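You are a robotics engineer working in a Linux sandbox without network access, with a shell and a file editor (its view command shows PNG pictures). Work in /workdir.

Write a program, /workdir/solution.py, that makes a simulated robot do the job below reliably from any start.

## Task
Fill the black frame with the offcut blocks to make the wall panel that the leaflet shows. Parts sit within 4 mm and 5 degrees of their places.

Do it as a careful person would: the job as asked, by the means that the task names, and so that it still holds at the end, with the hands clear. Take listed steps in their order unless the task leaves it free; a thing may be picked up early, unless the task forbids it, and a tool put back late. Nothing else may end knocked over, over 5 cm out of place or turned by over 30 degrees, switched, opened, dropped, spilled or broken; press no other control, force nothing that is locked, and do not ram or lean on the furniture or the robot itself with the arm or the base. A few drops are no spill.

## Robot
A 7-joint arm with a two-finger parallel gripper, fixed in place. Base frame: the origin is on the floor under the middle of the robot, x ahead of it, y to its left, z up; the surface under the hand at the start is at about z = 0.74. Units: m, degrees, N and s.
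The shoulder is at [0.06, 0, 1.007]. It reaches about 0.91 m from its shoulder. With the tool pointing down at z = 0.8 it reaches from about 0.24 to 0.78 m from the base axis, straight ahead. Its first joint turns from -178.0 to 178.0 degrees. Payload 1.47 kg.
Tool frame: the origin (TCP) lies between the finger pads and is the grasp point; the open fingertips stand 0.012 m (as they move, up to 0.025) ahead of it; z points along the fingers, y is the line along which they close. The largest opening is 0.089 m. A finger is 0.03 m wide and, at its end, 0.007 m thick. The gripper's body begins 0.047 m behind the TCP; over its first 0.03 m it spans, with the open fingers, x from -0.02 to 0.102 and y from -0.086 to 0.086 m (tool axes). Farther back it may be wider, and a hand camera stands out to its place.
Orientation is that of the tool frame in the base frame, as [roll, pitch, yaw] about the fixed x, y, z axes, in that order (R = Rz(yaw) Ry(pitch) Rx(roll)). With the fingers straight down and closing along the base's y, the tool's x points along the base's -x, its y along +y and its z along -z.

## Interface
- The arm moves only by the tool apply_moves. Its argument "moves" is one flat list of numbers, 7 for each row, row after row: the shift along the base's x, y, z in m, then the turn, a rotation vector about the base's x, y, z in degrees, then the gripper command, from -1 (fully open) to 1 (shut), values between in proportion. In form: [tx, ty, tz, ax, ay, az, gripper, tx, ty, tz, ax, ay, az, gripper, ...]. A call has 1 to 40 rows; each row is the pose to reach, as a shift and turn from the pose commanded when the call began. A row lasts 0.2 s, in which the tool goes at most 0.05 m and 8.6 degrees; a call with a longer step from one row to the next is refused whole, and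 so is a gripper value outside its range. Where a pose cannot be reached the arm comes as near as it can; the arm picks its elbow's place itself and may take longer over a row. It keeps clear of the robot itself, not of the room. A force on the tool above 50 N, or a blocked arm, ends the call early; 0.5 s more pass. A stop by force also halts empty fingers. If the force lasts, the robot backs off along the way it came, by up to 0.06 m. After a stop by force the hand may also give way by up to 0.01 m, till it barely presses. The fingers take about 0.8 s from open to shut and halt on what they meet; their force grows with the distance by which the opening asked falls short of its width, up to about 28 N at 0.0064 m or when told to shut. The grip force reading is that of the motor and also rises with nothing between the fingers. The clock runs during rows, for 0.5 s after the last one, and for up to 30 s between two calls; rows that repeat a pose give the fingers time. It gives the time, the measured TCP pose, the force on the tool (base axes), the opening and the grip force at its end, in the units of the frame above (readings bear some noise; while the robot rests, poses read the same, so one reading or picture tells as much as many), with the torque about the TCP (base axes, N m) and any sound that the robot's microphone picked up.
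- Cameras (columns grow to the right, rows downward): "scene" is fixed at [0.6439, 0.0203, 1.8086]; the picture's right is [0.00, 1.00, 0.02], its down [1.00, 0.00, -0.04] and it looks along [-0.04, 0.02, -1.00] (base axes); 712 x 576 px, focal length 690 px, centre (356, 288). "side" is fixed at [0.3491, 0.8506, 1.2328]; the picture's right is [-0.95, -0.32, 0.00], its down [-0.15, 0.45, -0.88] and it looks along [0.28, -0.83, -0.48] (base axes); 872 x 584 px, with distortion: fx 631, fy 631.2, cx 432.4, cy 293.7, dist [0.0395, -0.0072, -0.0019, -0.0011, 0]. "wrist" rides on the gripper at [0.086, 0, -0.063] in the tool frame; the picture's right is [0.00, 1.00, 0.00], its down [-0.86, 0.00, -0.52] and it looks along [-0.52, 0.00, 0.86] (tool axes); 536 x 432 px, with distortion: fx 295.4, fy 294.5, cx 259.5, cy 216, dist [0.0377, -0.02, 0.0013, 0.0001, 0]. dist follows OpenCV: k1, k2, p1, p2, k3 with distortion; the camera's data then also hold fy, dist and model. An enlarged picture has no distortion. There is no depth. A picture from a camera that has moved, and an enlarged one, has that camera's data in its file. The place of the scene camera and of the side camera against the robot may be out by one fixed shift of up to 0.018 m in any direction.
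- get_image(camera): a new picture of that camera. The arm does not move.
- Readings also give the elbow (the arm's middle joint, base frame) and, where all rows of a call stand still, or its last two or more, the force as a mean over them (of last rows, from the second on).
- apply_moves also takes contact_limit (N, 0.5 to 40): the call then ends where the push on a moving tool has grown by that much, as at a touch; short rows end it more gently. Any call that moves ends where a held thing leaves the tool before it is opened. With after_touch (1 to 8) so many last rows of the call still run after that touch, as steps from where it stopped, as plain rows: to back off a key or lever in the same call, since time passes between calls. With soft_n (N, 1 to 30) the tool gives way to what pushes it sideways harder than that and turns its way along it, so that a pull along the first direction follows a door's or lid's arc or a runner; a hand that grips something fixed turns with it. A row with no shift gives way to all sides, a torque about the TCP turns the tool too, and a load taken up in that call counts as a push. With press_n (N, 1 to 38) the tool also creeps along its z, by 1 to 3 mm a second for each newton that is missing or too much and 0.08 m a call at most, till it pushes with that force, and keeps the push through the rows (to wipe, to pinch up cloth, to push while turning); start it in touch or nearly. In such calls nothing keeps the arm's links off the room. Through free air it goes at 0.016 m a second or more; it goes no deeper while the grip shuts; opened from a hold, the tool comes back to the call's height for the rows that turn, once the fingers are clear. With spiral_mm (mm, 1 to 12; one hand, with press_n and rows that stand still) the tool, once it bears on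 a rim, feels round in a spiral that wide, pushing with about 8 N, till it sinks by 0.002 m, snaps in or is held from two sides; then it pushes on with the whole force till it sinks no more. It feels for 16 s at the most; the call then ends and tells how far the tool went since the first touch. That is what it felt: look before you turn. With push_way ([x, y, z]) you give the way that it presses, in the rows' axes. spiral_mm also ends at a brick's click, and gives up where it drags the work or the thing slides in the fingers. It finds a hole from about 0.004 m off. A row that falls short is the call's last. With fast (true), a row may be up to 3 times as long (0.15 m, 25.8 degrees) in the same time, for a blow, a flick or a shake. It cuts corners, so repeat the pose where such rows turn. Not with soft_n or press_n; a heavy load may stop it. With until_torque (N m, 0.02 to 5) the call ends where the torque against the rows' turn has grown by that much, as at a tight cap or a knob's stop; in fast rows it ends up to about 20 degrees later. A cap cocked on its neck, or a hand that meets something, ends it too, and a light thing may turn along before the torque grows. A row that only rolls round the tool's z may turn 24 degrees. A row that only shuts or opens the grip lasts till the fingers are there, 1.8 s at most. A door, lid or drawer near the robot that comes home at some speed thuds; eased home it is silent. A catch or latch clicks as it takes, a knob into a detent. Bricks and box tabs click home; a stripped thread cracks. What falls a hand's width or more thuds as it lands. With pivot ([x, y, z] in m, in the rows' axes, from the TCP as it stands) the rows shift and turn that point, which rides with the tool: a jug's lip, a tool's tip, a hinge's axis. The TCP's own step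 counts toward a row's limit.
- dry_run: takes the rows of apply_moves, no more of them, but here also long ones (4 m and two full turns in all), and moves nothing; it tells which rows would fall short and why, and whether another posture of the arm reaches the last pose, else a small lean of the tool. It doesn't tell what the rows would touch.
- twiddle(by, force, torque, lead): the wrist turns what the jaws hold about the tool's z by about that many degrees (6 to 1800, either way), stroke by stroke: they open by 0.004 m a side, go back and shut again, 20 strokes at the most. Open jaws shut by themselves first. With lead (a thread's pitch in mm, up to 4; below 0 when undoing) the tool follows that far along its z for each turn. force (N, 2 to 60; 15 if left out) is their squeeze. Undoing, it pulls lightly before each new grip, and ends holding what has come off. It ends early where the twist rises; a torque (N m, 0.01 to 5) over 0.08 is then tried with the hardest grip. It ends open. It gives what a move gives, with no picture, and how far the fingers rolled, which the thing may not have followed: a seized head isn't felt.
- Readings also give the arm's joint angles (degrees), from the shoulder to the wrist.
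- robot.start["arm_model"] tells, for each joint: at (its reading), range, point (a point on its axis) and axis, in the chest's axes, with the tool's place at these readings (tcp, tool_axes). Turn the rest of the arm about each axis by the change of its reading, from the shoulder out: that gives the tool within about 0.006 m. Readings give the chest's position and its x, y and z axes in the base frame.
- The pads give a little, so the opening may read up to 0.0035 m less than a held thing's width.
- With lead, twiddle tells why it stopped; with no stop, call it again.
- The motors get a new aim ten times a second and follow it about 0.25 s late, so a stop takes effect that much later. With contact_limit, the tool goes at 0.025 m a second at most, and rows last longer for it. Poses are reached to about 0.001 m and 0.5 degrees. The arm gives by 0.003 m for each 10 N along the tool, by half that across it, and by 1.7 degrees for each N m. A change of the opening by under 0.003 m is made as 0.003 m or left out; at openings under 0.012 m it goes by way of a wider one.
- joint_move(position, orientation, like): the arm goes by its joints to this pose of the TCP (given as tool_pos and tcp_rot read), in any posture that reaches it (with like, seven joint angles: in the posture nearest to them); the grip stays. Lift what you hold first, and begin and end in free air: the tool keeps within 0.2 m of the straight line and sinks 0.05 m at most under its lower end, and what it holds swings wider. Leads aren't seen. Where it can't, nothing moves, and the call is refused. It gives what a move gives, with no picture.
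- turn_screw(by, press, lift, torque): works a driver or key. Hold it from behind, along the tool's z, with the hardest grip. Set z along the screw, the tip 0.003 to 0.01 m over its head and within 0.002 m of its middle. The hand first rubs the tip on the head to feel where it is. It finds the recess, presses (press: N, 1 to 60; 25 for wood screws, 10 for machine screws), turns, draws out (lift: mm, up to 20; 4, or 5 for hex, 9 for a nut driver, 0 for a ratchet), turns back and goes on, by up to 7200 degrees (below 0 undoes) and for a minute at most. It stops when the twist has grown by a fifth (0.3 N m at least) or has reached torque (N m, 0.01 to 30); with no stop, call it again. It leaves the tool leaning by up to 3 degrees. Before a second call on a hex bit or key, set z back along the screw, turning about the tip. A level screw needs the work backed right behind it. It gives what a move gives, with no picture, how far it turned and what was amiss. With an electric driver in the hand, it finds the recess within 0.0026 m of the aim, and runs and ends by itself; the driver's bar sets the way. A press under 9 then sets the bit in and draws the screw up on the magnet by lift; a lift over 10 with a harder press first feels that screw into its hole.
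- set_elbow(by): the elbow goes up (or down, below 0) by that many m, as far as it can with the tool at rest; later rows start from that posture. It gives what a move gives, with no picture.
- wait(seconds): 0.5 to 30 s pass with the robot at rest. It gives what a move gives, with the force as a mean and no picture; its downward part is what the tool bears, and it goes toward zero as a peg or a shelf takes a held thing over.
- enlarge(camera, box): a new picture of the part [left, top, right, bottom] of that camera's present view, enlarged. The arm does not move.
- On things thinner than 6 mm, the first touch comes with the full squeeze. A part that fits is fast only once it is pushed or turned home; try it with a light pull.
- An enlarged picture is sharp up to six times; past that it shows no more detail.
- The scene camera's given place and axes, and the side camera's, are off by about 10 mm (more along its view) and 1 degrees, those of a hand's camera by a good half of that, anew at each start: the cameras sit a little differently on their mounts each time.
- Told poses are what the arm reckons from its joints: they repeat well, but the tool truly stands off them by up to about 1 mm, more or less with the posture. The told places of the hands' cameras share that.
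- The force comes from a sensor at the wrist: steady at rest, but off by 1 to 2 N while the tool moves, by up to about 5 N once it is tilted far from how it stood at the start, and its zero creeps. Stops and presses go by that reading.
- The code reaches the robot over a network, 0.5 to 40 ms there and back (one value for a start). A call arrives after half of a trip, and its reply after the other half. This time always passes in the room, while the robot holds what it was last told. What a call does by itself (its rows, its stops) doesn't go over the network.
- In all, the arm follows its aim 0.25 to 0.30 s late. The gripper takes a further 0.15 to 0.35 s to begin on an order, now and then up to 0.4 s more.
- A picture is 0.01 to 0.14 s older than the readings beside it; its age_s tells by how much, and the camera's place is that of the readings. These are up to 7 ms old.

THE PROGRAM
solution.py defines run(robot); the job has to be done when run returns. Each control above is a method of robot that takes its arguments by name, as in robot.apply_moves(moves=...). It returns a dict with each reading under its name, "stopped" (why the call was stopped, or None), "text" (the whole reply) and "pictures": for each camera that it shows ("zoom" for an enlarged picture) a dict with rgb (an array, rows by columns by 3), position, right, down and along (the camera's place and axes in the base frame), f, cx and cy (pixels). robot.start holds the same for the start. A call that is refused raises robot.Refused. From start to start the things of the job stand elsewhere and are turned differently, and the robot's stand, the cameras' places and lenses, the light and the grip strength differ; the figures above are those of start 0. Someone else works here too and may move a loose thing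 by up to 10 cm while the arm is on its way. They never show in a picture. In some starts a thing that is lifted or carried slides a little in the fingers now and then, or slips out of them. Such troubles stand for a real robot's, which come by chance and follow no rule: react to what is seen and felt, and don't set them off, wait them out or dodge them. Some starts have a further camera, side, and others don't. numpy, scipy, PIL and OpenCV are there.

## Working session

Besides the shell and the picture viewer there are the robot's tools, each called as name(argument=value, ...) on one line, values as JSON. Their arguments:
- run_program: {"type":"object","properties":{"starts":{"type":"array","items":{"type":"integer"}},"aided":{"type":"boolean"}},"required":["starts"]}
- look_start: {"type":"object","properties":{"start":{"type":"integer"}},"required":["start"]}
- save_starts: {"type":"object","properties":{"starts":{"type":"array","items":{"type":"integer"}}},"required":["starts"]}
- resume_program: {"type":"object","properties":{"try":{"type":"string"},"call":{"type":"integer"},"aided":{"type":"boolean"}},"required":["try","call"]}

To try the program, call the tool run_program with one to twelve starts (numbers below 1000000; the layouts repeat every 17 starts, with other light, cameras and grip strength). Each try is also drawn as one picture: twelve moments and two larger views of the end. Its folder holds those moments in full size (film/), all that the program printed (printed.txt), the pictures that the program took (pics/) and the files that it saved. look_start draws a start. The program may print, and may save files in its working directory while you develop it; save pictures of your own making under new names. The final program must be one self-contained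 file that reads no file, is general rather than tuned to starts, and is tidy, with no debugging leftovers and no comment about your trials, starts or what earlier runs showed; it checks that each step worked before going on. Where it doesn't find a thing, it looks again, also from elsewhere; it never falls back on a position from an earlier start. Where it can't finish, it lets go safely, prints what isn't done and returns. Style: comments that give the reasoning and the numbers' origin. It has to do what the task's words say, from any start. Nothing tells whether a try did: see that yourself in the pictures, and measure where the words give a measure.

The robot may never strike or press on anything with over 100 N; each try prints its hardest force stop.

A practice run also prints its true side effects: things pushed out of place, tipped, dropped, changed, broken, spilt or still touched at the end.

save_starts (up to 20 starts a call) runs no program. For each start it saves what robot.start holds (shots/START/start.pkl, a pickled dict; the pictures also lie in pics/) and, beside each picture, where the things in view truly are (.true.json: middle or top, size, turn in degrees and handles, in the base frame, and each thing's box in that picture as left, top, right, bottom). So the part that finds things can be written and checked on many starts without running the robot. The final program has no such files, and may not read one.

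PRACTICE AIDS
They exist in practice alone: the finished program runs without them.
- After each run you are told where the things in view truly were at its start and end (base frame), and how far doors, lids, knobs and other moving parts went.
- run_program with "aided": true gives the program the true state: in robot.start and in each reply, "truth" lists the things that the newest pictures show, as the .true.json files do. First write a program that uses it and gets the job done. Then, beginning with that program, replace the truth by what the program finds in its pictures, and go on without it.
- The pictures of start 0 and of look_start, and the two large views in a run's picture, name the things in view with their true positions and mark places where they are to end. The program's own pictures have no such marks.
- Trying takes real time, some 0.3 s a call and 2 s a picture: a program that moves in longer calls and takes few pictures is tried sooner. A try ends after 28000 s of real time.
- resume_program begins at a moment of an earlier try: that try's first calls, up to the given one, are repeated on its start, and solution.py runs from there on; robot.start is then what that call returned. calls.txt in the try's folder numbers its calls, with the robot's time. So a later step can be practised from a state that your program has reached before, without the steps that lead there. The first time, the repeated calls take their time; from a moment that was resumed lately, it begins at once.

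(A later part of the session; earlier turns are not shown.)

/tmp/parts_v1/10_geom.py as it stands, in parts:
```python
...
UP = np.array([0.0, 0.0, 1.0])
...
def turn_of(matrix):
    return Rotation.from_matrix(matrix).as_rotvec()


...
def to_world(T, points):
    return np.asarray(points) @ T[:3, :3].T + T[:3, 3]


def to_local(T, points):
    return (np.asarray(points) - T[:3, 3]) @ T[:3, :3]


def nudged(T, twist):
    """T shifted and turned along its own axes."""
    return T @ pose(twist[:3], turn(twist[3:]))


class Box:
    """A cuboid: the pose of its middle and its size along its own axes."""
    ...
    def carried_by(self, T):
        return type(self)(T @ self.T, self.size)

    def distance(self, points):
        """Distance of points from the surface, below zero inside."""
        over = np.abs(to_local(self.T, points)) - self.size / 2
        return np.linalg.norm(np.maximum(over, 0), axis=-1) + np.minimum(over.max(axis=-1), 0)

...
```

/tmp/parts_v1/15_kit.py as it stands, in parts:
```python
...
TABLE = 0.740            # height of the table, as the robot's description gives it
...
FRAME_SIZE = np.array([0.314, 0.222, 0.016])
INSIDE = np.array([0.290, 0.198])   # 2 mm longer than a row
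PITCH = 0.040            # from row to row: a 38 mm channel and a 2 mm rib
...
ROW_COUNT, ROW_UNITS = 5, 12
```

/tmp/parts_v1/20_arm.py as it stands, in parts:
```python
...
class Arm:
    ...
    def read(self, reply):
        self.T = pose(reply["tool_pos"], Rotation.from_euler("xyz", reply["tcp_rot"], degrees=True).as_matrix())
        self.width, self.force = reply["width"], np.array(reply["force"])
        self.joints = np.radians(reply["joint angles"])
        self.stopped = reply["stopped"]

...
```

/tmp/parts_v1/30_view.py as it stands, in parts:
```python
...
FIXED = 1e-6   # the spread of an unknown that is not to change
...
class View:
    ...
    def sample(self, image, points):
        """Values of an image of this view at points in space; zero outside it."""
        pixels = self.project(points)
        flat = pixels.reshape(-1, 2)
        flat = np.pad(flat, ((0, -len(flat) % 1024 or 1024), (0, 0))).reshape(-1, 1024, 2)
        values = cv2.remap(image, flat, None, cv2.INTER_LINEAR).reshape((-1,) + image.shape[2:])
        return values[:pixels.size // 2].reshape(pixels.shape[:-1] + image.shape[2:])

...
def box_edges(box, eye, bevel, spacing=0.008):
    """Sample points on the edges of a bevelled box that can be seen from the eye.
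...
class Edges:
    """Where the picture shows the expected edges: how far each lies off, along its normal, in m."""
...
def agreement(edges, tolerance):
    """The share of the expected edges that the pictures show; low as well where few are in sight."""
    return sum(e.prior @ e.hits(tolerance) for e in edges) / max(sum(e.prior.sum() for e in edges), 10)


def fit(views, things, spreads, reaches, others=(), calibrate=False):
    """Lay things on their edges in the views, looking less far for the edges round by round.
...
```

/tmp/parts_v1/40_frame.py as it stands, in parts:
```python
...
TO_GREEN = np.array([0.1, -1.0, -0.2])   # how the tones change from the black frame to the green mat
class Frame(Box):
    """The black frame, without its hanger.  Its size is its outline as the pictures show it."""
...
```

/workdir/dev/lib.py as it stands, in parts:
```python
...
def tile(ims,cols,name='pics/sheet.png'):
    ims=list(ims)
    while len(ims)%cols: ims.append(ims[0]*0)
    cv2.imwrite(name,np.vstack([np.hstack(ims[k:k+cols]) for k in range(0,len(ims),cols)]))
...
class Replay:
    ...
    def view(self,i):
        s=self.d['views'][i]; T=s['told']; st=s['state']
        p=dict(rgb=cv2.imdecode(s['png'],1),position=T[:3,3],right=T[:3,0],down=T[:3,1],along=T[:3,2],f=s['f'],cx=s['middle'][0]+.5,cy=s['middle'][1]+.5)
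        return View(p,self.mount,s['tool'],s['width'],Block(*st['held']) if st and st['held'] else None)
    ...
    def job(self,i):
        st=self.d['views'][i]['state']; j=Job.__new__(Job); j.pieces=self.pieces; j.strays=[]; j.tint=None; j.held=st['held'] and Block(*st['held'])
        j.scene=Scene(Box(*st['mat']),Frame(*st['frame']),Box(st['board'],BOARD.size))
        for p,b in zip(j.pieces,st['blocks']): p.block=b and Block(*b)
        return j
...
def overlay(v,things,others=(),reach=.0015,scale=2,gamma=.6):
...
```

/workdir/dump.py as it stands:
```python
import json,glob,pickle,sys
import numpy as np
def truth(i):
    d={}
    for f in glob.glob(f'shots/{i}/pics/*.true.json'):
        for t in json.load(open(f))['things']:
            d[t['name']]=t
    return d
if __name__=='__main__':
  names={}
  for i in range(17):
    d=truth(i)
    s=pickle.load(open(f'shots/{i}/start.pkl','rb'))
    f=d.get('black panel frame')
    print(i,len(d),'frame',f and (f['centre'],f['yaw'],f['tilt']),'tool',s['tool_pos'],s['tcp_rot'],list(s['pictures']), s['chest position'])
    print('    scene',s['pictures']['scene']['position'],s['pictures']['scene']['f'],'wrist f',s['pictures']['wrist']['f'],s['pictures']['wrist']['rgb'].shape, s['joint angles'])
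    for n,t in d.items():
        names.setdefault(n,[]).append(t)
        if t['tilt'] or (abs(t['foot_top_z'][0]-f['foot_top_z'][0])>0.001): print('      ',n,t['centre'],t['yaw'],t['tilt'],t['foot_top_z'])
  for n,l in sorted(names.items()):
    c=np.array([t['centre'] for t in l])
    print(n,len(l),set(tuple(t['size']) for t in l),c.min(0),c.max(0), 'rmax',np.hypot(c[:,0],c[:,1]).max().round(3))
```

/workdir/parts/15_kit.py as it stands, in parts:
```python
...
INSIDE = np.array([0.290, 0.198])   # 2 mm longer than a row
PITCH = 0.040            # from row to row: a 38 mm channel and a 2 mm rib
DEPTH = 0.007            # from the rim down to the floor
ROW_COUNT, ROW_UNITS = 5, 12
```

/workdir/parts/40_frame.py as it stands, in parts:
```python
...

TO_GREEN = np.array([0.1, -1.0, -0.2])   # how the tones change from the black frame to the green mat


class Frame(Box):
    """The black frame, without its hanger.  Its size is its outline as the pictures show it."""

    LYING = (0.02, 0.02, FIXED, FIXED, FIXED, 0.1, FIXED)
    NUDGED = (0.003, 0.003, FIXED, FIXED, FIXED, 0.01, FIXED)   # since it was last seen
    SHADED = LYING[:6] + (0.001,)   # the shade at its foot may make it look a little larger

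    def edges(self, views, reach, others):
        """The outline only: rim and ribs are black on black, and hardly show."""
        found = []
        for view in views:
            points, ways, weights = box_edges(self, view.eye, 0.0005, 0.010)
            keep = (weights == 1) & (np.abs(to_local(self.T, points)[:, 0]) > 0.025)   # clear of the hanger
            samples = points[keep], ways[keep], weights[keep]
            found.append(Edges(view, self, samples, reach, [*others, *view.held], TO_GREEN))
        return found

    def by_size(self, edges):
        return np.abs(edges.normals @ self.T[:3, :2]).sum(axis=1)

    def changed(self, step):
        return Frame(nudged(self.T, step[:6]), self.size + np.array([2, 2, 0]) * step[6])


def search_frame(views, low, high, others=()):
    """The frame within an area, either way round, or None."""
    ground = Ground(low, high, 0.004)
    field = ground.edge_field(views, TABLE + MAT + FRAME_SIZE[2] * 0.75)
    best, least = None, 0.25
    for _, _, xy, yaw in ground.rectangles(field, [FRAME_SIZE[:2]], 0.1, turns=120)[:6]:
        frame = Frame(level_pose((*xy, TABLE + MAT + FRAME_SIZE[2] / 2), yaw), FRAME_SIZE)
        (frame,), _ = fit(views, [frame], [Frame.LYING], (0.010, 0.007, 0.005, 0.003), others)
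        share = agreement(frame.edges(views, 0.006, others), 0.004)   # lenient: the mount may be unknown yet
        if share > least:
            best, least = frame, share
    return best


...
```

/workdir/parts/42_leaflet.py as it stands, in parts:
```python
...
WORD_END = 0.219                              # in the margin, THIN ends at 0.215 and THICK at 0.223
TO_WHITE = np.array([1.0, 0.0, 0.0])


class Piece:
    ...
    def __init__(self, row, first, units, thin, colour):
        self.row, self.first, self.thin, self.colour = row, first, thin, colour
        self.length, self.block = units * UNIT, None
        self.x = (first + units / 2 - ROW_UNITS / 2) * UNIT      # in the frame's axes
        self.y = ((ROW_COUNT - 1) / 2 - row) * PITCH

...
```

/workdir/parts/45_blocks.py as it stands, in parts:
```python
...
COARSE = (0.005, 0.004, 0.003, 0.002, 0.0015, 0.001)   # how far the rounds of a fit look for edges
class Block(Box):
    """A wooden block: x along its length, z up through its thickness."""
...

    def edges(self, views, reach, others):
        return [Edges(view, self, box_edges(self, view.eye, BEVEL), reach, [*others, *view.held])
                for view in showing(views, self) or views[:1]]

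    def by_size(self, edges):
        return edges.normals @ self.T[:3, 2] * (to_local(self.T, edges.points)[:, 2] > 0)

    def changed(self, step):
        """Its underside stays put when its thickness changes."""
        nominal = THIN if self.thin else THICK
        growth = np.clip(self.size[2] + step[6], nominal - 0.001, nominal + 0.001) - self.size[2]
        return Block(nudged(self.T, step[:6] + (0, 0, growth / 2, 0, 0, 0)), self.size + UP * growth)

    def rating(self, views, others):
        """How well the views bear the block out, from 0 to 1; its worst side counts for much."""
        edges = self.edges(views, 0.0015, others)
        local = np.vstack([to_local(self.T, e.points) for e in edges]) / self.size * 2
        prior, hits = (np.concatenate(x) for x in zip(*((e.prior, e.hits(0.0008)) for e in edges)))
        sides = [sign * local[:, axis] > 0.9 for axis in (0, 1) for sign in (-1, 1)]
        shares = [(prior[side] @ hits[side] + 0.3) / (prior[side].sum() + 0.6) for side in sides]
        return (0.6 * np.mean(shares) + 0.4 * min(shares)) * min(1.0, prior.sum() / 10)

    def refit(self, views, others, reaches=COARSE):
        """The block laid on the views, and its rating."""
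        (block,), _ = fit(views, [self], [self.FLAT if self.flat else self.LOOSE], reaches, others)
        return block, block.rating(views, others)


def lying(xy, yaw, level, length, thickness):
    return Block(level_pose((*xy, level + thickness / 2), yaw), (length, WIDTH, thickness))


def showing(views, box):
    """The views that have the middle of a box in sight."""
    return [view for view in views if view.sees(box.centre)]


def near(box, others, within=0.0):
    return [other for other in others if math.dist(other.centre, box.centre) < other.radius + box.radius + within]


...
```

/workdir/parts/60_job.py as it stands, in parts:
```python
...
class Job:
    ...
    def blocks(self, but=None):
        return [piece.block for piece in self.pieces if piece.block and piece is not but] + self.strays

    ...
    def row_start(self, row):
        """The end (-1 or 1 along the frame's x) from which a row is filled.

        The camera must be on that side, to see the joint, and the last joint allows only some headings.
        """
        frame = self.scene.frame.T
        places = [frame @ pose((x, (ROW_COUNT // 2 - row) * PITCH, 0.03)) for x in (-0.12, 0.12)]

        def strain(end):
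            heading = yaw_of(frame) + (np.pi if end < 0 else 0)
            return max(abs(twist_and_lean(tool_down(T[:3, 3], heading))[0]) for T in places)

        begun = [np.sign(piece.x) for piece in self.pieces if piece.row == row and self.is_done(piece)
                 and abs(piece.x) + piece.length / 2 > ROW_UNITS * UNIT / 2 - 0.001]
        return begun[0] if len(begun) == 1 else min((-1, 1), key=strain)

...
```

View /workdir/pics/sheet.png

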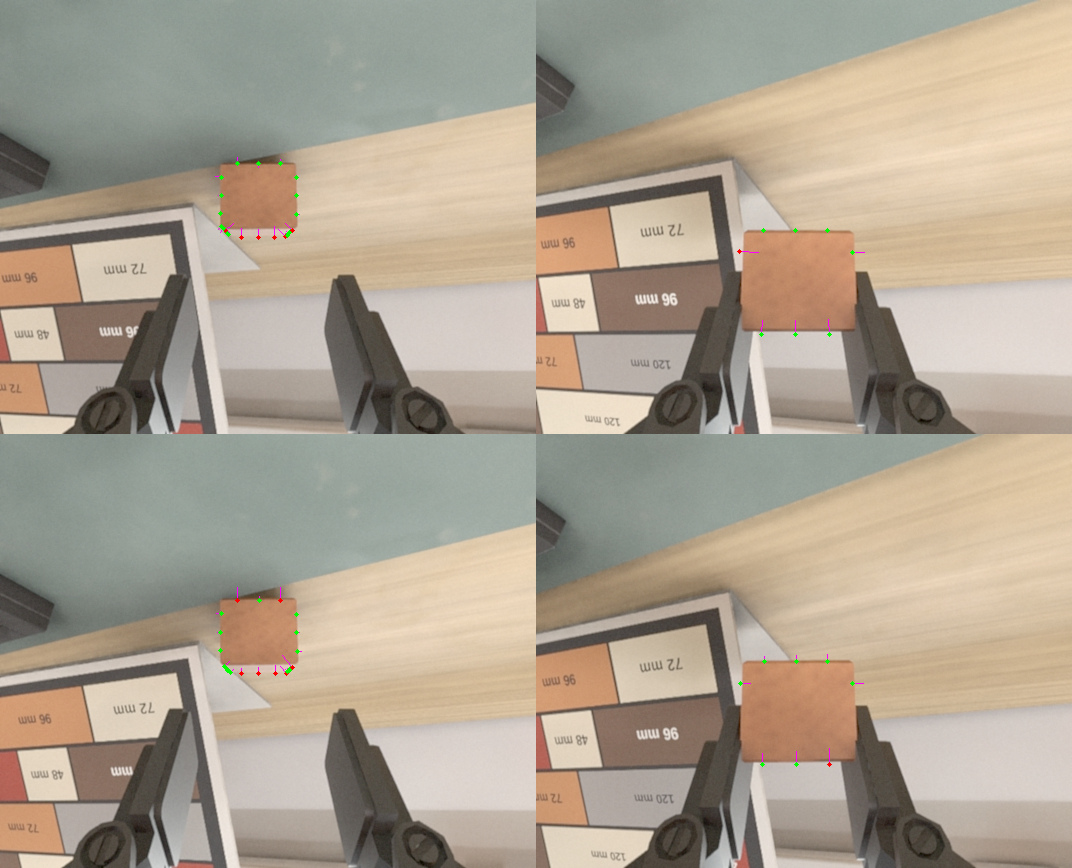

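```bash
cd /workdir; cat > dev/f.sh <<'EOF'
#!/bin/sh
awk -v a=$2 -v b=$3 '{v=substr($3,2)+0} v>=a&&v<=b' runs/$1/log.txt | sed -e 's/ mm from the left//g; s/ mm block of//g; s/  */ /g' | cut -d' ' -f3- | cut -c1-${W:-130}
EOF
chmod +x dev/f.sh; dev/f.sh 012_start20 109 109; dev/f.sh 012_start20 161 164;  dev/f.sh 012_start20 179 182;  dev/f.sh 012_start20 200 212 | grep -v -E "neighbour|frame"; grep "in hand" runs/012_start20/log.txt | sed 's/  */ /g' | cut -d' ' -f4,7-20 | awk '{printf "%s | ", $0} NR%2==0{print ""}' | head -12
```

```text
563 v109 in hand 0.76 d [-0.09 0.67 -0.05] [ 0. 0.08 -0.06] t16.5
563 v109 frame 0.64 [0.51 0.88 6.7 ] d [ 0.59 -0.1 -0. ] [0. 0. 0.05] t16.0
563 v109 TROUBLE the frame is no longer where it was
819 v161 look 0.84 d [ 0.73 -0.19 0. ] [-0. -0. -0.06] t32.0
824 v161 held 0.036 0.35 [-0.25 0. 25.01]
826 v162 in hand 0.64 d [-0.42 0.26 0.75] [-0.08 -0.02 0.05] t32.0
828 v163 in hand 0.67 d [-0.24 0.39 0.19] [-0.13 -0.02 -0.05] t32.0
833 v163 aside 0.75 [ 589.43 -365.34 768. ]
836 v163 lay the thick 120 row 2, 48 1.00
838 v164 look 0.72 d [-0.29 0.04 0. ] [-0. -0. 0.23] t32.0
843 v164 held 0.036 0.000 [ 0.22 0. 28.9 ]
846 v164 STOP stopped in row 7: the held thing left the tool; the commanded pose is now the measured one [-11. 35. -20. 89. 14. 58
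846 v164 TROUBLE the arm stopped on its way (stopped in row 7: the held thing left the tool; the commanded pose is now the measure
919 v179 look 0.75 d [-0.32 -0.13 0.02] [-0. -0. -0.] t32.0
925 v179 held 0.036 0.000 [-0.09 0. 28.9 ]
929 v180 in hand 0.81 d [-1.5 0.6 0.76] [ 0. -0.23 -0.09] t32.0
929 v180 frame 0.88 [3. 0.34 5.98] d [-0. -0.12 -0. ] [ 0. -0. -0.08] t16.0
929 v180 neighbour 0.65 d [-0.04 -0.21 0.08] [-0. -0. 0.57] t30.5
934 v180 down 0.62 [ 0.1 -0.2 -0.2] [0.03 0.32 0.86]
935 v180 pushed [ 0.2 0.1 -1.2] [ 2.87 -0.18 1.76]
938 v181 frame 0.89 [0.79 0.33 5.88] d [-0.32 0.17 -0. ] [ 0. -0. 0.02] t16.0
938 v181 neighbour 0.46 d [ 0.01 -0.07 0.07] [-0. -0. 0.12] t30.7
938 v181 placed 0.69 [-0.7 -0.12] -0.11
938 v181 lay the thick 48 row 2, 0 1.00
941 v182 look 0.82 d [-0.05 -0.17 0.16] [ 0. -0. -0.12] t31.1
947 v182 held 0.036 0.000 [ 0.07 0. 29.16]
948 v182 STOP stopped in row 4: the held thing left the tool; the commanded pose is now the measured one [ -8. 58. -22. 50. 19. 74
948 v182 TROUBLE the arm stopped on its way (stopped in row 4: the held thing left the tool; the commanded pose is now the measure
1029 v200 look 0.74 d [ 0.02 -0.39 0. ] [ 0. 0. -0.27] t32.0
1035 v200 held 0.036 0.000 [-0.43 0. 28.5 ]
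1038 v201 in hand 0.41 d [-1.59 0.29 -0.23] [ 0. 0.29 -0.01] t32.0
1039 v202 in hand 0.42 d [-1.57 0.31 -0.16] [ 0. 0.24 -0.01] t32.0
1041 v203 in hand 0.35 d [-3.66 0.05 -0.5 ] [ 0. 0.23 -0. ] t32.0
1046 v203 aside 7.60 [ 574.43 -215.34 768. ]
1049 v203 lay the thick 48 row 4, 240 1
1050 v204 look 0.75 d [-0.26 0.88 -0. ] [ 0. -0. 0.05] t32.0
1055 v204 held 0.036 0.000 [-0.17 0. 28.7 ]
1058 v205 in hand 0.79 d [-0.52 0.04 0.85] [-0. 0.12 0.01] t32.0
1062 v205 down 0.90 [ 0.5 -0.1 -0.3] [0.02 0.12 0.95]
1064 v205 pushed [ 0.3 0. -0.7] [2.92 0.02 1.85]
1067 v206 placed 0.66 [ 0.09 -0.51] 0.020
1067 v206 lay the thick 96 row 4, 144 1.00
1072 v207 look 0.80 d [-0.19 -0.1 0.13] [-0. -0. 0.06] t30.7
1077 v207 held 0.036 0.000 [-0.11 0. 29.34]
1082 v208 in hand 0.79 d [-0.65 0.44 -0.93] [-0. 2.99 0.03] t30.7
1086 v208 down 5.07 [ 0.1 0. -0.3] [0.12 0.03 5.08]
1088 v208 again 4.43 [ 0.3 -0.2 -1. ]
1089 v209 in hand 0.79 d [-0.31 0.02 -0.13] [-0. 0.22 0.01] t30.7
1094 v209 down 4.66 [-0.2 0.1 0.1] [-0.32 0.26 4.76]
1095 v209 again 4.35 [ 0.4 -0.2 -0.7]
1096 v210 in hand 0.79 d [-0.22 0.19 0.19] [-0. -0.31 0.05] t30.7
1101 v210 down 4.52 [0.1 0. 0.1] [-0.16 -0.18 4.95]
1102 v210 again 3.80 [ 0.2 -0.1 -0.4]
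1104 v211 in hand 0.84 d [-0.25 0.08 -0.87] [ 0. -1.02 0.02] t30.7
1108 v211 down 2.93 [ 0. 0.1 -0.4] [-0.62 0.12 3.27]
1110 v211 again 2.02 [-0.2 -0.3 -0.1]
1111 v211 pushed [ 0. -0.1 -1.4] [ 3.26 -0.14 3.37]
1114 v212 placed 0.68 [ 0.09 -0.11] 0.22
1114 v212 lay the thick 48 row 4, 96 1.00
v82 0.79 d [-0.14 0.54 0.63] [-0. -0.22 -0.04] t18.0 | v85 0.74 d [-0. -0.01 0.24] [ 0. -0.04 -0. ] t16.5 | 
v88 0.62 d [-1.12 -0.23 0.37] [ 0. -0.39 -0.01] t18.0 | v91 0.82 d [0.09 0.54 0.02] [ 0. 0.08 -0.08] t16.7 | 
v94 0.81 d [-1.14 0.66 1.79] [-0.2 1.38 0.4 ] t16.8 | v95 0.82 d [-0.44 0.22 -0.1 ] [0.07 0.12 0.09] t16.7 | 
v97 0.79 d [-0.89 0.42 -0.22] [-0. 0.19 -0. ] t16.9 | v100 0.81 d [-0.51 0.11 0.73] [-0. -0.26 -0.01] t18.0 | 
v103 0.73 d [0.49 1.23 0.08] [-1.39 -0.22 0.83] t17.9 | v104 0.71 d [ 0.05 -0.6 -0.42] [ 0.02 -0. 0.02] t17.8 | 
v106 0.77 d [ 0.12 0.53 -0.18] [-0. 0.17 -0.02] t17.0 | v109 0.76 d [-0.09 0.67 -0.05] [ 0. 0.08 -0.06] t16.5 | 
v110 0.75 d [-0.04 -0.01 0.14] [ 0. 0.05 -0.01] t16.5 | v111 0.76 d [-0. -0.21 -0.04] [0. 0.1 0. ] t16.5 | 
v127 0.75 d [ 0.12 0.57 -0.09] [-0. 0.27 -0.03] t16.9 | v130 0.63 d [-0.17 -0.08 0.58] [-0. -0.79 0. ] t18.0 | 
v133 0.80 d [ 0.32 0.41 -0.22] [-0. 0.31 -0.07] t16.9 | v136 0.65 d [0.04 0.23 0.81] [-0. -0.21 -0.02] t18.0 | 
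v153 0.73 d [-0.56 0.04 0.7 ] [0.04 0.49 0.07] t32.0 | v154 0.72 d [ 0.09 -0.1 0.02] [-0.01 0.34 0.09] t32.0 | 
v156 0.80 d [-1.25 0.2 0.79] [-0. 0.04 0. ] t32.0 | v159 0.84 d [-0.93 0.31 0.6 ] [ 0. 0.12 -0.04] t30.6 | 
v162 0.64 d [-0.42 0.26 0.75] [-0.08 -0.02 0.05] t32.0 | v163 0.67 d [-0.24 0.39 0.19] [-0.13 -0.02 -0.05] t32.0 | 
```

```bash
cd /workdir; cat > dev/r6.py <<'EOF'
exec(open('dev/lib.py').read())
R=Replay('runs/012_start20')
ims=[]
for i in (201,208,209,211):
    j=R.job(i); v=R.view(i); v.held=[]
    (b,),d=fit([v],[j.held.carried_by(v.tool)],[Block.HELD],(0.007,)+COARSE); print(i,d*1000)
    ims.append(cv2.resize(overlay(v,[b],scale=2)[200:864,270:800],None,fx=.6,fy=.6,interpolation=cv2.INTER_AREA))
    for dz in (0,-.003,-.006):
      for pitch in (-.15,0,.15):
        g=Block(nudged(j.held.carried_by(v.tool).T,(0,0,dz,0,pitch,0)),j.held.size)
        (c,),d=fit([v],[g],[(0.005,0.0015,0.004,0.003,0.08,0.01,FIXED)],(0.007,)+COARSE); D=np.linalg.inv(j.held.carried_by(v.tool).T)@c.T
        print('   ',dz,pitch,'%.2f'%c.rating([v],[]),D[:3,3]*1000,np.degrees(turn_of(D[:3,:3]))[1].round(1),end=';')
      print()
tile(ims,4)
EOF
python3 dev/r6.py | sed 's/  */ /g'
```

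```text
201 [[ 0.918 0.353 1.717 2.993 64.361 9.936 0.001]]
 0 -0.15 0.42 [-1.943 0.255 -0.941] -8.6; 0 0 0.84 [-1.632 0.292 -5.424] 1.3; 0 0.15 0.74 [-2.678 0.123 -3.017] 9.0;
 -0.003 -0.15 0.75 [-1.749 0.24 -6.867] -7.5; -0.003 0 0.84 [-1.49 0.282 -5.645] 1.2; -0.003 0.15 0.77 [-2.1 0.234 -3.901] 7.5;
 -0.006 -0.15 0.73 [-0.874 0.244 -7.632] -8.3; -0.006 0 0.83 [-1.317 0.262 -5.896] 0.9; -0.006 0.15 0.78 [-1.764 0.258 -4.414] 6.6;
208 [[ 0.538 0.327 0.973 2.989 20.988 6.838 0.001]]
 0 -0.15 0.74 [-1.602 0.249 1.566] -8.5; 0 0 0.84 [-0.887 0.387 -2.715] 0.3; 0 0.15 0.73 [-0.964 0.385 0.204] 4.6;
 -0.003 -0.15 0.79 [-1.058 0.429 -3.491] -1.1; -0.003 0 0.82 [-0.744 0.409 -3.271] -0.4; -0.003 0.15 0.76 [-0.769 0.335 -0.33 ] 4.0;
 -0.006 -0.15 0.65 [-1.322 0.647 -6.185] -5.7; -0.006 0 0.80 [-0.971 0.415 -3.388] -0.7; -0.006 0.15 0.79 [-0.497 0.429 -1.222] 3.0;
209 [[ 0.542 0.321 0.956 2.989 20.406 6.764 0.001]]
 0 -0.15 0.78 [-0.604 -0.011 -2.479] -3.6; 0 0 0.84 [-0.642 0.015 -1.186] -1.6; 0 0.15 0.66 [-1.132 -0.003 1.974] 2.9;
 -0.003 -0.15 0.78 [-0.577 -0.019 -2.583] -3.7; -0.003 0 0.84 [ 0.077 -0.016 -2.33 ] -2.8; -0.003 0.15 0.35 [ 0.308 -0.071 -4.325] 8.1;
 -0.006 -0.15 0.78 [-0.539 -0.027 -2.704] -3.9; -0.006 0 0.79 [ 0.797 -0.091 -2.726] -2.8; -0.006 0.15 0.37 [ 0.567 -0.153 -5.551] 8.7;
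211 [[ 0.587 0.308 0.894 2.989 19.603 6.624 0.001]]
 0 -0.15 0.79 [-0.221 0.084 -2.356] -3.3; 0 0 0.85 [-0.151 0.07 -1.285] -1.5; 0 0.15 0.69 [-0.53 0.049 1.719] 2.8;
 -0.003 -0.15 0.79 [-0.195 0.077 -2.458] -3.4; -0.003 0 0.82 [ 0. 0.059 -2.217] -2.7; -0.003 0.15 0.36 [ 0.701 0.046 -3.857] 7.8;
 -0.006 -0.15 0.79 [-0.236 0.075 -2.528] -3.5; -0.006 0 0.83 [ 0.843 0.008 -2.5 ] -2.5; -0.006 0.15 0.37 [ 1.02 -0.035 -5.646] 9.2;
```

View /workdir/pics/sheet.png

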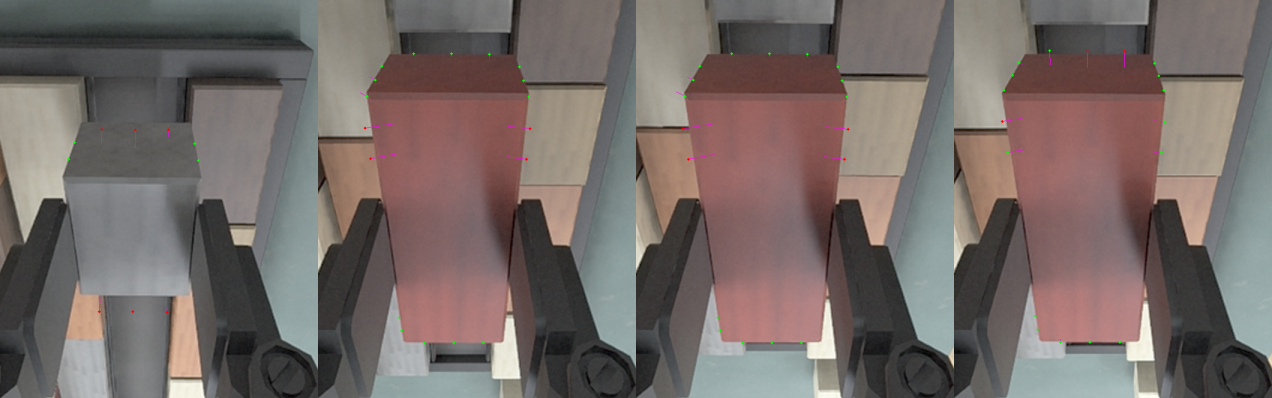

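```bash
cd /workdir; cat > dev/ed.py <<'EOF'
class Ed:
    def __init__(self,name):
        import glob; self.p=glob.glob('/workdir/parts/'+name+'*')[0]; self.s=open(self.p).read()
    def rep(self,a,b):
        assert self.s.count(a)==1,(a,self.s.count(a)); self.s=self.s.replace(a,b); return self
    def between(self,a,b,new):
        i=self.s.index(a); j=self.s.index(b,i) if b else len(self.s); self.s=self.s[:i]+new+self.s[j:]; return self
    def save(self): open(self.p,'w').write(self.s)
EOF
python3 - <<'EOF'
exec(open('dev/ed.py').read())
e=Ed('15_kit')
e.rep('''PITCH = 0.040            # from row to row: a 38 mm channel and a 2 mm rib
DEPTH = 0.007            # from the rim down to the floor
''','''CHANNEL, PITCH = 0.038, 0.040       # width of a row's channel, and from row to row: the ribs are 2 mm
DEPTH, RIB = 0.007, 0.0055          # how far the rim and the ribs stand over the floor
''').save()
e=Ed('40_frame')
e.between('    def edges(','    def changed','''    def edges(self, views, reach, others):
        return self.outline(views, reach, others) + self.borders(views, reach, others)

    def outline(self, views, reach, others):
        """The outer edges against the mat, which show from afar."""
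        found = []
        for view in views:
            points, ways, weights = box_edges(self, view.eye, 0.0005, 0.010)
            keep = (weights == 1) & (np.abs(to_local(self.T, points)[:, 0]) > 0.025)   # clear of the hanger
            samples = points[keep], ways[keep], weights[keep]
            found.append(Edges(view, self, samples, reach, [*others, *view.held], TO_GREEN))
        return found

    def borders(self, views, reach, others):
        """Where the floor of each channel ends at the darker ribs and rim; that shows only from close by."""
        found, floor = [], FRAME_SIZE[2] / 2 - DEPTH
        for view, row in itertools.product([v for v in views if v.eye[2] < TABLE + 0.23], range(ROW_COUNT)):
            channel = Box(nudged(self.T, (0, row_middle(row), floor, 0, 0, 0)), (INSIDE[0], CHANNEL, 0))
            eye, points, ways = to_local(channel.T, view.eye), [], []
            for axis, side in itertools.product((0, 1), (-1, 1)):
                along = np.arange(0.007, channel.size[1 - axis] - 0.005, 0.012) - channel.size[1 - axis] / 2
                wall = np.zeros((len(along), 3))
                wall[:, axis], wall[:, 1 - axis] = side * channel.size[axis] / 2, along
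                if side * eye[axis] > channel.size[axis] / 2:   # seen over the wall, whose top hides its foot
                    wall[:, 2] = RIB if axis == 1 and 0 <= row - side < ROW_COUNT else DEPTH
                points.append(to_world(channel.T, wall))
                ways.append(np.tile(self.T[:3, 1 - axis], (len(along), 1)))
            points, ways = np.vstack(points), np.vstack(ways)
            bare = np.all([other.distance(points) > 0.005 for other in near(channel, others) + [self.far_off]], axis=0)
            samples = points[bare], ways[bare], np.ones(bare.sum())
            found.append(Edges(view, channel, samples, reach, [*others, *view.held], -TO_WHITE))
        return found

    def by_size(self, edges):
        outer = np.any(np.abs(to_local(self.T, edges.points)[:, :2]) > INSIDE / 2 + 0.005, axis=1)
        return np.abs(edges.normals @ self.T[:3, :2]).sum(axis=1) * outer

''')
e.rep('''            bare = np.all([other.distance(points) > 0.005 for other in near(channel, others) + [self.far_off]], axis=0)
''','''            bare = np.ones(len(points), bool)
            for other in near(channel, others):
                bare &= other.distance(points) > 0.005
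''')
e.rep('agreement(frame.edges(views, 0.006','agreement(frame.outline(views, 0.006')
e.rep('''TO_GREEN = np.array([0.1, -1.0, -0.2])   # how the tones change from the black frame to the green mat

''','''TO_GREEN = np.array([0.1, -1.0, -0.2])   # how the tones change from the black frame to the green mat
TO_WHITE = np.array([1.0, 0.0, 0.0])


def row_middle(row):
    return ((ROW_COUNT - 1) / 2 - row) * PITCH

''').save()
e=Ed('42_leaf').rep('''TO_WHITE = np.array([1.0, 0.0, 0.0])
''','').rep('''((ROW_COUNT - 1) / 2 - row) * PITCH''','row_middle(row)').save()
e=Ed('60_job').rep('(ROW_COUNT // 2 - row) * PITCH','row_middle(row)').save()
EOF
cat > dev/r7.py <<'EOF'
exec(open('dev/lib.py').read())
np.set_printoptions(precision=2)
for run in sys.argv[1:]:
    R=Replay('runs/'+run); log=open('runs/'+run+'/log.txt').read()
    idx=sorted(set(int(m) for m in re.findall(r' v(\d+) +frame ',log))); out=[]
    for i in idx[:44]:
        j=R.job(i); v=R.view(i); o=j.blocks(); r=[]
        for name in ('outline','borders','edges'):
            class F(Frame):
                def edges(s,*a): return Frame.outline(s,*a)*(name!='borders')+Frame.borders(s,*a)*(name!='outline')
                def changed(s,st): g=Frame.changed(s,st); return F(g.T,g.size)
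            (f,),d=fit([v],[F(j.scene.frame.T,j.scene.frame.size)],[Frame.NUDGED],COARSE[1:],o)
            tcp=to_local(f.T,v.tool[:3,3]); r.append([tcp[0]*1e3,tcp[1]*1e3,d[0,0]*1e3,d[0,1]*1e3,agreement(f.edges([v],.0015,o),.0008)])
        out.append(r)
    out=np.array(out); rows=np.round(2-out[:,1,1]/40)
    print(run,'share outline/borders/all min',out[:,:,4].min(0),'med',np.median(out[:,:,4],0),'doubt y max',out[:,:,3].max(0),'x max',out[:,:,2].max(0))
    for k in range(5):
        m=rows==k
        if m.any(): dd=out[m,0,:2]-out[m,1,:2]; print('   row',k,m.sum(),'outline-borders y: %.2f +- %.2f'%(dd[:,1].mean(),dd[:,1].std()),' x: %.2f +- %.2f'%(dd[:,0].mean(),dd[:,0].std()),' all-borders y %.2f'%(out[m,2,1]-out[m,1,1]).mean())
EOF
python3 dev/r7.py 011_start8 012_start17 012_start20 012_start21 012_start23
```

```text
011_start8 share outline/borders/all min [0.68 0.   0.58] med [0.86 0.58 0.75] doubt y max [0.55 3.   0.56] x max [3. 3. 3.]
   row 0 8 outline-borders y: 0.45 +- 0.10  x: 1.09 +- 1.14  all-borders y 0.13
   row 1 8 outline-borders y: 0.03 +- 0.10  x: 0.51 +- 0.67  all-borders y 0.03
   row 2 6 outline-borders y: 0.51 +- 0.15  x: 1.21 +- 0.82  all-borders y 0.33
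   row 3 8 outline-borders y: -0.10 +- 0.28  x: 0.61 +- 1.16  all-borders y -0.10
   row 4 8 outline-borders y: 0.44 +- 0.37  x: 0.67 +- 0.65  all-borders y 0.33
012_start17 share outline/borders/all min [0.51 0.   0.42] med [0.8  0.52 0.74] doubt y max [0.75 3.   0.66] x max [3. 3. 3.]
   row 0 11 outline-borders y: 0.43 +- 0.22  x: 0.38 +- 0.76  all-borders y 0.00
   row 1 8 outline-borders y: 0.10 +- 0.41  x: 0.61 +- 0.58  all-borders y 0.10
   row 2 6 outline-borders y: 0.97 +- 0.57  x: 1.21 +- 1.00  all-borders y 0.59
   row 3 8 outline-borders y: -0.18 +- 0.40  x: 0.72 +- 0.92  all-borders y -0.19
   row 4 8 outline-borders y: -0.48 +- 0.49  x: 0.89 +- 0.59  all-borders y -0.45
012_start20 share outline/borders/all min [0.43 0.   0.49] med [0.8  0.49 0.68] doubt y max [0.88 3.   0.64] x max [3. 3. 3.]
   row 0 8 outline-borders y: 0.93 +- 0.42  x: -1.14 +- 0.99  all-borders y 0.27
   row 1 8 outline-borders y: 0.09 +- 0.25  x: -0.76 +- 0.73  all-borders y 0.08
   row 2 6 outline-borders y: 0.60 +- 0.44  x: -1.15 +- 0.64  all-borders y 0.42
   row 3 12 outline-borders y: -0.02 +- 0.24  x: -0.28 +- 0.60  all-borders y -0.01
   row 4 9 outline-borders y: 0.34 +- 0.16  x: -1.38 +- 1.16  all-borders y 0.23
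012_start21 share outline/borders/all min [0.43 0.   0.57] med [0.81 0.53 0.73] doubt y max [0.61 3.   0.61] x max [3. 3. 3.]
   row 0 8 outline-borders y: 0.86 +- 0.10  x: -0.54 +- 0.54  all-borders y 0.02
   row 1 8 outline-borders y: 0.11 +- 0.20  x: -0.79 +- 0.80  all-borders y 0.10
   row 2 6 outline-borders y: 0.18 +- 0.21  x: -0.57 +- 0.19  all-borders y 0.07
   row 3 8 outline-borders y: -0.09 +- 0.48  x: -0.15 +- 0.53  all-borders y -0.09
   row 4 8 outline-borders y: -0.07 +- 0.73  x: -1.00 +- 0.98  all-borders y -0.16
012_start23 share outline/borders/all min [0.39 0.59 0.51] med [0.72 0.74 0.74] doubt y max [0.75 0.52 0.39] x max [2.99 3.   1.33]
   row 0 8 outline-borders y: 0.45 +- 0.09  x: 0.98 +- 1.22  all-borders y 0.07
   row 2 6 outline-borders y: 0.08 +- 0.08  x: 1.04 +- 1.07  all-borders y 0.08
   row 4 3 outline-borders y: -0.45 +- 0.78  x: 2.32 +- 0.75  all-borders y -0.37
```

```bash
cd /workdir; cat > dev/r8.py <<'EOF'
exec(open('dev/lib.py').read())
ims=[]
for run,i in (('012_start17',52),('012_start17',53),('011_start8',31),('012_start21',31),('012_start23',31),('012_start20',88)):
    R=Replay('runs/'+run); j=R.job(i); v=R.view(i); o=j.blocks()
    (f,),d=fit([v],[j.scene.frame],[Frame.NUDGED],COARSE[1:],o)
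    eye=to_local(f.T,v.eye); sg=np.sign(eye[0]-to_local(f.T,v.tool[:3,3])[0])
    X,Y=np.meshgrid(eye[0]-sg*np.arange(.03,.054,.0002),np.arange(-.02,.125,.000125),indexing='ij')
    P=to_world(f.T,np.dstack([X,Y,X*0+.0065])); im=v.sample(v.light,P)[:,:,::-1]-12
    g=im.mean(axis=(0,2)); im=np.clip(im/np.percentile(g,30)*130,0,255).astype(np.uint8).copy()
    for y in (-.019,.019,.021,.059,.061,.099,.111):
        u=int((y+.02)/.000125); cv2.line(im,(u,0),(u,25),(0,255,255))
    u=int((eye[1]+.02)/.000125); cv2.line(im,(u,90),(u,120),(0,0,255))
    cv2.putText(im,run+' %d'%i,(40,60),0,.5,(0,255,255),1); ims.append(im)
tile(ims,1)
EOF
python3 dev/r8.py
```

```text
(no output)
```

View /workdir/pics/sheet.png

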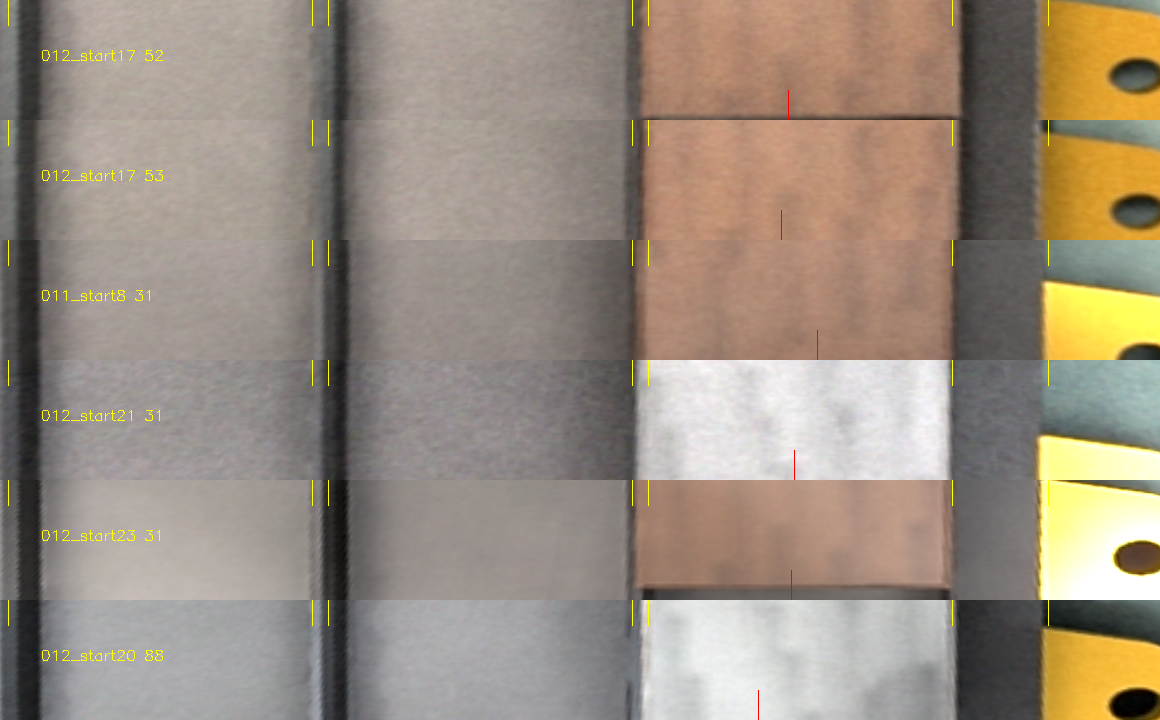

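```bash
cd /workdir; python3 - <<'EOF'
exec(open('dev/ed.py').read())
e=Ed('40_frame')
e.between('    def borders(','    def by_size','''    def feet(self, views, reach, others):
        """Where the dark faces of ribs and rim meet the lighter floor, which shows only from close by."""
        found, floor = [], FRAME_SIZE[2] / 2 - DEPTH
        for view, row in itertools.product([v for v in views if v.eye[2] < TABLE + 0.23], range(ROW_COUNT)):
            channel = Box(nudged(self.T, (0, row_middle(row), floor, 0, 0, 0)), (INSIDE[0], CHANNEL, 0))
            points, ways, weights = box_edges(Box(channel.T, channel.size + UP * 1e-4), view.eye, 0, 0.012)
            local = to_local(channel.T, points)
            keep = np.zeros(len(points), bool)
            found.append(Edges(view, channel, samples, reach, [*others, *view.held], -TO_WHITE))
        return found

''')
e.between('            points, ways, weights = box_edges(Box(channel','            found.append(Edges(view, channel','''            points, ways, outward = [], [], []
            for axis, side in itertools.product((0, 1), (-1, 1)):
                span, count = channel.size[1 - axis] / 2 - 0.007, int(channel.size[1 - axis] / 0.012)
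                way, out = self.T[:3, 1 - axis], side * self.T[:3, axis]
                points.append(channel.centre + out * channel.size[axis] / 2 + way * np.linspace(-span, span, count)[:, None])
                ways, outward = ways + [way] * count, outward + [out] * count
            points = np.vstack(points)
            keep = np.sum(outward * (points - view.eye), axis=1) > 0.03   # enough of the face shows
            for other in near(channel, others):
                keep &= other.distance(points) > 0.005
            samples = points[keep], np.array(ways)[keep], np.ones(keep.sum())
''')
e.rep('self.borders(views','self.feet(views')
e.rep('''    NUDGED = (0.003, 0.003, FIXED, FIXED, FIXED, 0.01, FIXED)   # since it was last seen
''','''    NUDGED = (0.003, 0.003, 0.001, FIXED, FIXED, 0.01, FIXED)   # the arm's told height is good to 1 mm
''').save()
e=Ed('15_kit').rep('''DEPTH, RIB = 0.007, 0.0055          # how far the rim and the ribs stand over the floor
''','''DEPTH = 0.007                       # from the rim down to the floor; the ribs are 1.5 mm lower
''').save()
EOF
sed -i 's/borders/feet/g; s/r.append(\[tcp\[0\]\*1e3/r.append([tcp[0]*1e3/; s/agreement(f.edges(\[v\],.0015,o),.0008)\])/agreement(f.edges([v],.0015,o),.0008),(f.centre[2]-.76)*1e3])/' dev/r7.py
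sed -i "s/' all-feet y %.2f'%(out\[m,2,1\]-out\[m,1,1\]).mean())/' all-outline y %.2f x %.2f z %.2f'%((out[m,2,1]-out[m,0,1]).mean(),(out[m,2,0]-out[m,0,0]).mean(),out[m,2,5].mean()))/" dev/r7.py
python3 dev/r7.py 011_start8 012_start17 012_start20 012_start21 012_start23
```

```text
011_start8 share outline/feet/all min [0.63 0.   0.57] med [0.87 0.35 0.87] doubt y max [0.68 3.   0.68] x max [3. 3. 3.]
   row 0 8 outline-feet y: 0.64 +- 0.08  x: 0.19 +- 0.18  all-outline y -0.15 x -0.46 z -0.15
   row 1 8 outline-feet y: 0.00 +- 0.10  x: 0.25 +- 0.23  all-outline y -0.00 x -0.11 z -0.02
   row 2 6 outline-feet y: 0.46 +- 0.15  x: 0.26 +- 0.55  all-outline y -0.00 x -0.20 z -0.04
   row 3 8 outline-feet y: -0.04 +- 0.28  x: 0.15 +- 0.95  all-outline y 0.00 x -0.09 z -0.22
   row 4 8 outline-feet y: -0.05 +- 0.19  x: 0.44 +- 0.27  all-outline y -0.01 x -0.14 z 0.05
012_start17 share outline/feet/all min [0.5  0.   0.55] med [0.81 0.3  0.83] doubt y max [0.8 3.  0.8] x max [3. 3. 3.]
   row 0 11 outline-feet y: 0.38 +- 0.39  x: 0.13 +- 0.23  all-outline y -0.28 x -0.15 z -0.13
   row 1 8 outline-feet y: -0.01 +- 0.46  x: 0.03 +- 0.21  all-outline y 0.01 x -0.20 z -0.21
   row 2 6 outline-feet y: 0.65 +- 0.13  x: 0.04 +- 0.30  all-outline y -0.16 x -0.34 z -0.44
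   row 3 8 outline-feet y: -0.12 +- 0.31  x: 0.24 +- 0.30  all-outline y 0.00 x -0.21 z -0.18
   row 4 8 outline-feet y: -0.06 +- 0.21  x: 0.43 +- 0.25  all-outline y -0.00 x -0.22 z 0.01
012_start20 share outline/feet/all min [0.43 0.   0.43] med [0.8  0.3  0.83] doubt y max [0.9 3.  0.9] x max [3. 3. 3.]
   row 0 8 outline-feet y: 0.66 +- 0.17  x: -0.23 +- 0.19  all-outline y -0.24 x 0.55 z -0.29
   row 1 8 outline-feet y: 0.10 +- 0.23  x: -0.31 +- 0.36  all-outline y -0.01 x 0.15 z -0.11
   row 2 6 outline-feet y: 0.51 +- 0.08  x: -0.24 +- 0.56  all-outline y -0.10 x 0.17 z -0.08
   row 3 12 outline-feet y: 0.02 +- 0.24  x: -0.10 +- 0.53  all-outline y -0.00 x 0.03 z -0.05
   row 4 9 outline-feet y: -0.01 +- 0.19  x: -0.53 +- 0.32  all-outline y -0.01 x 0.28 z 0.06
012_start21 share outline/feet/all min [0.43 0.   0.6 ] med [0.84 0.3  0.86] doubt y max [0.73 3.   0.73] x max [3. 3. 3.]
   row 0 8 outline-feet y: 0.69 +- 0.12  x: -0.26 +- 0.32  all-outline y -0.30 x 0.72 z -0.64
   row 1 8 outline-feet y: 0.00 +- 0.25  x: -0.39 +- 0.36  all-outline y 0.02 x 0.06 z -0.20
   row 2 6 outline-feet y: 0.31 +- 0.06  x: 0.14 +- 0.40  all-outline y 0.02 x 0.17 z -0.20
   row 3 8 outline-feet y: -0.11 +- 0.48  x: -0.08 +- 0.46  all-outline y 0.01 x 0.16 z -0.10
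   row 4 8 outline-feet y: -0.05 +- 0.36  x: -0.71 +- 0.38  all-outline y 0.01 x 0.40 z 0.06
012_start23 share outline/feet/all min [0.39 0.   0.51] med [0.72 0.98 0.83] doubt y max [0.78 3.   0.75] x max [2.99 3.   1.81]
   row 0 8 outline-feet y: 0.50 +- 0.07  x: 0.45 +- 0.65  all-outline y -0.19 x -0.74 z -0.35
   row 2 6 outline-feet y: 0.48 +- 0.06  x: 0.26 +- 0.70  all-outline y -0.08 x -0.19 z 0.02
   row 4 3 outline-feet y: -0.04 +- 0.17  x: 1.40 +- 0.12  all-outline y -0.08 x -0.37 z 0.28
```

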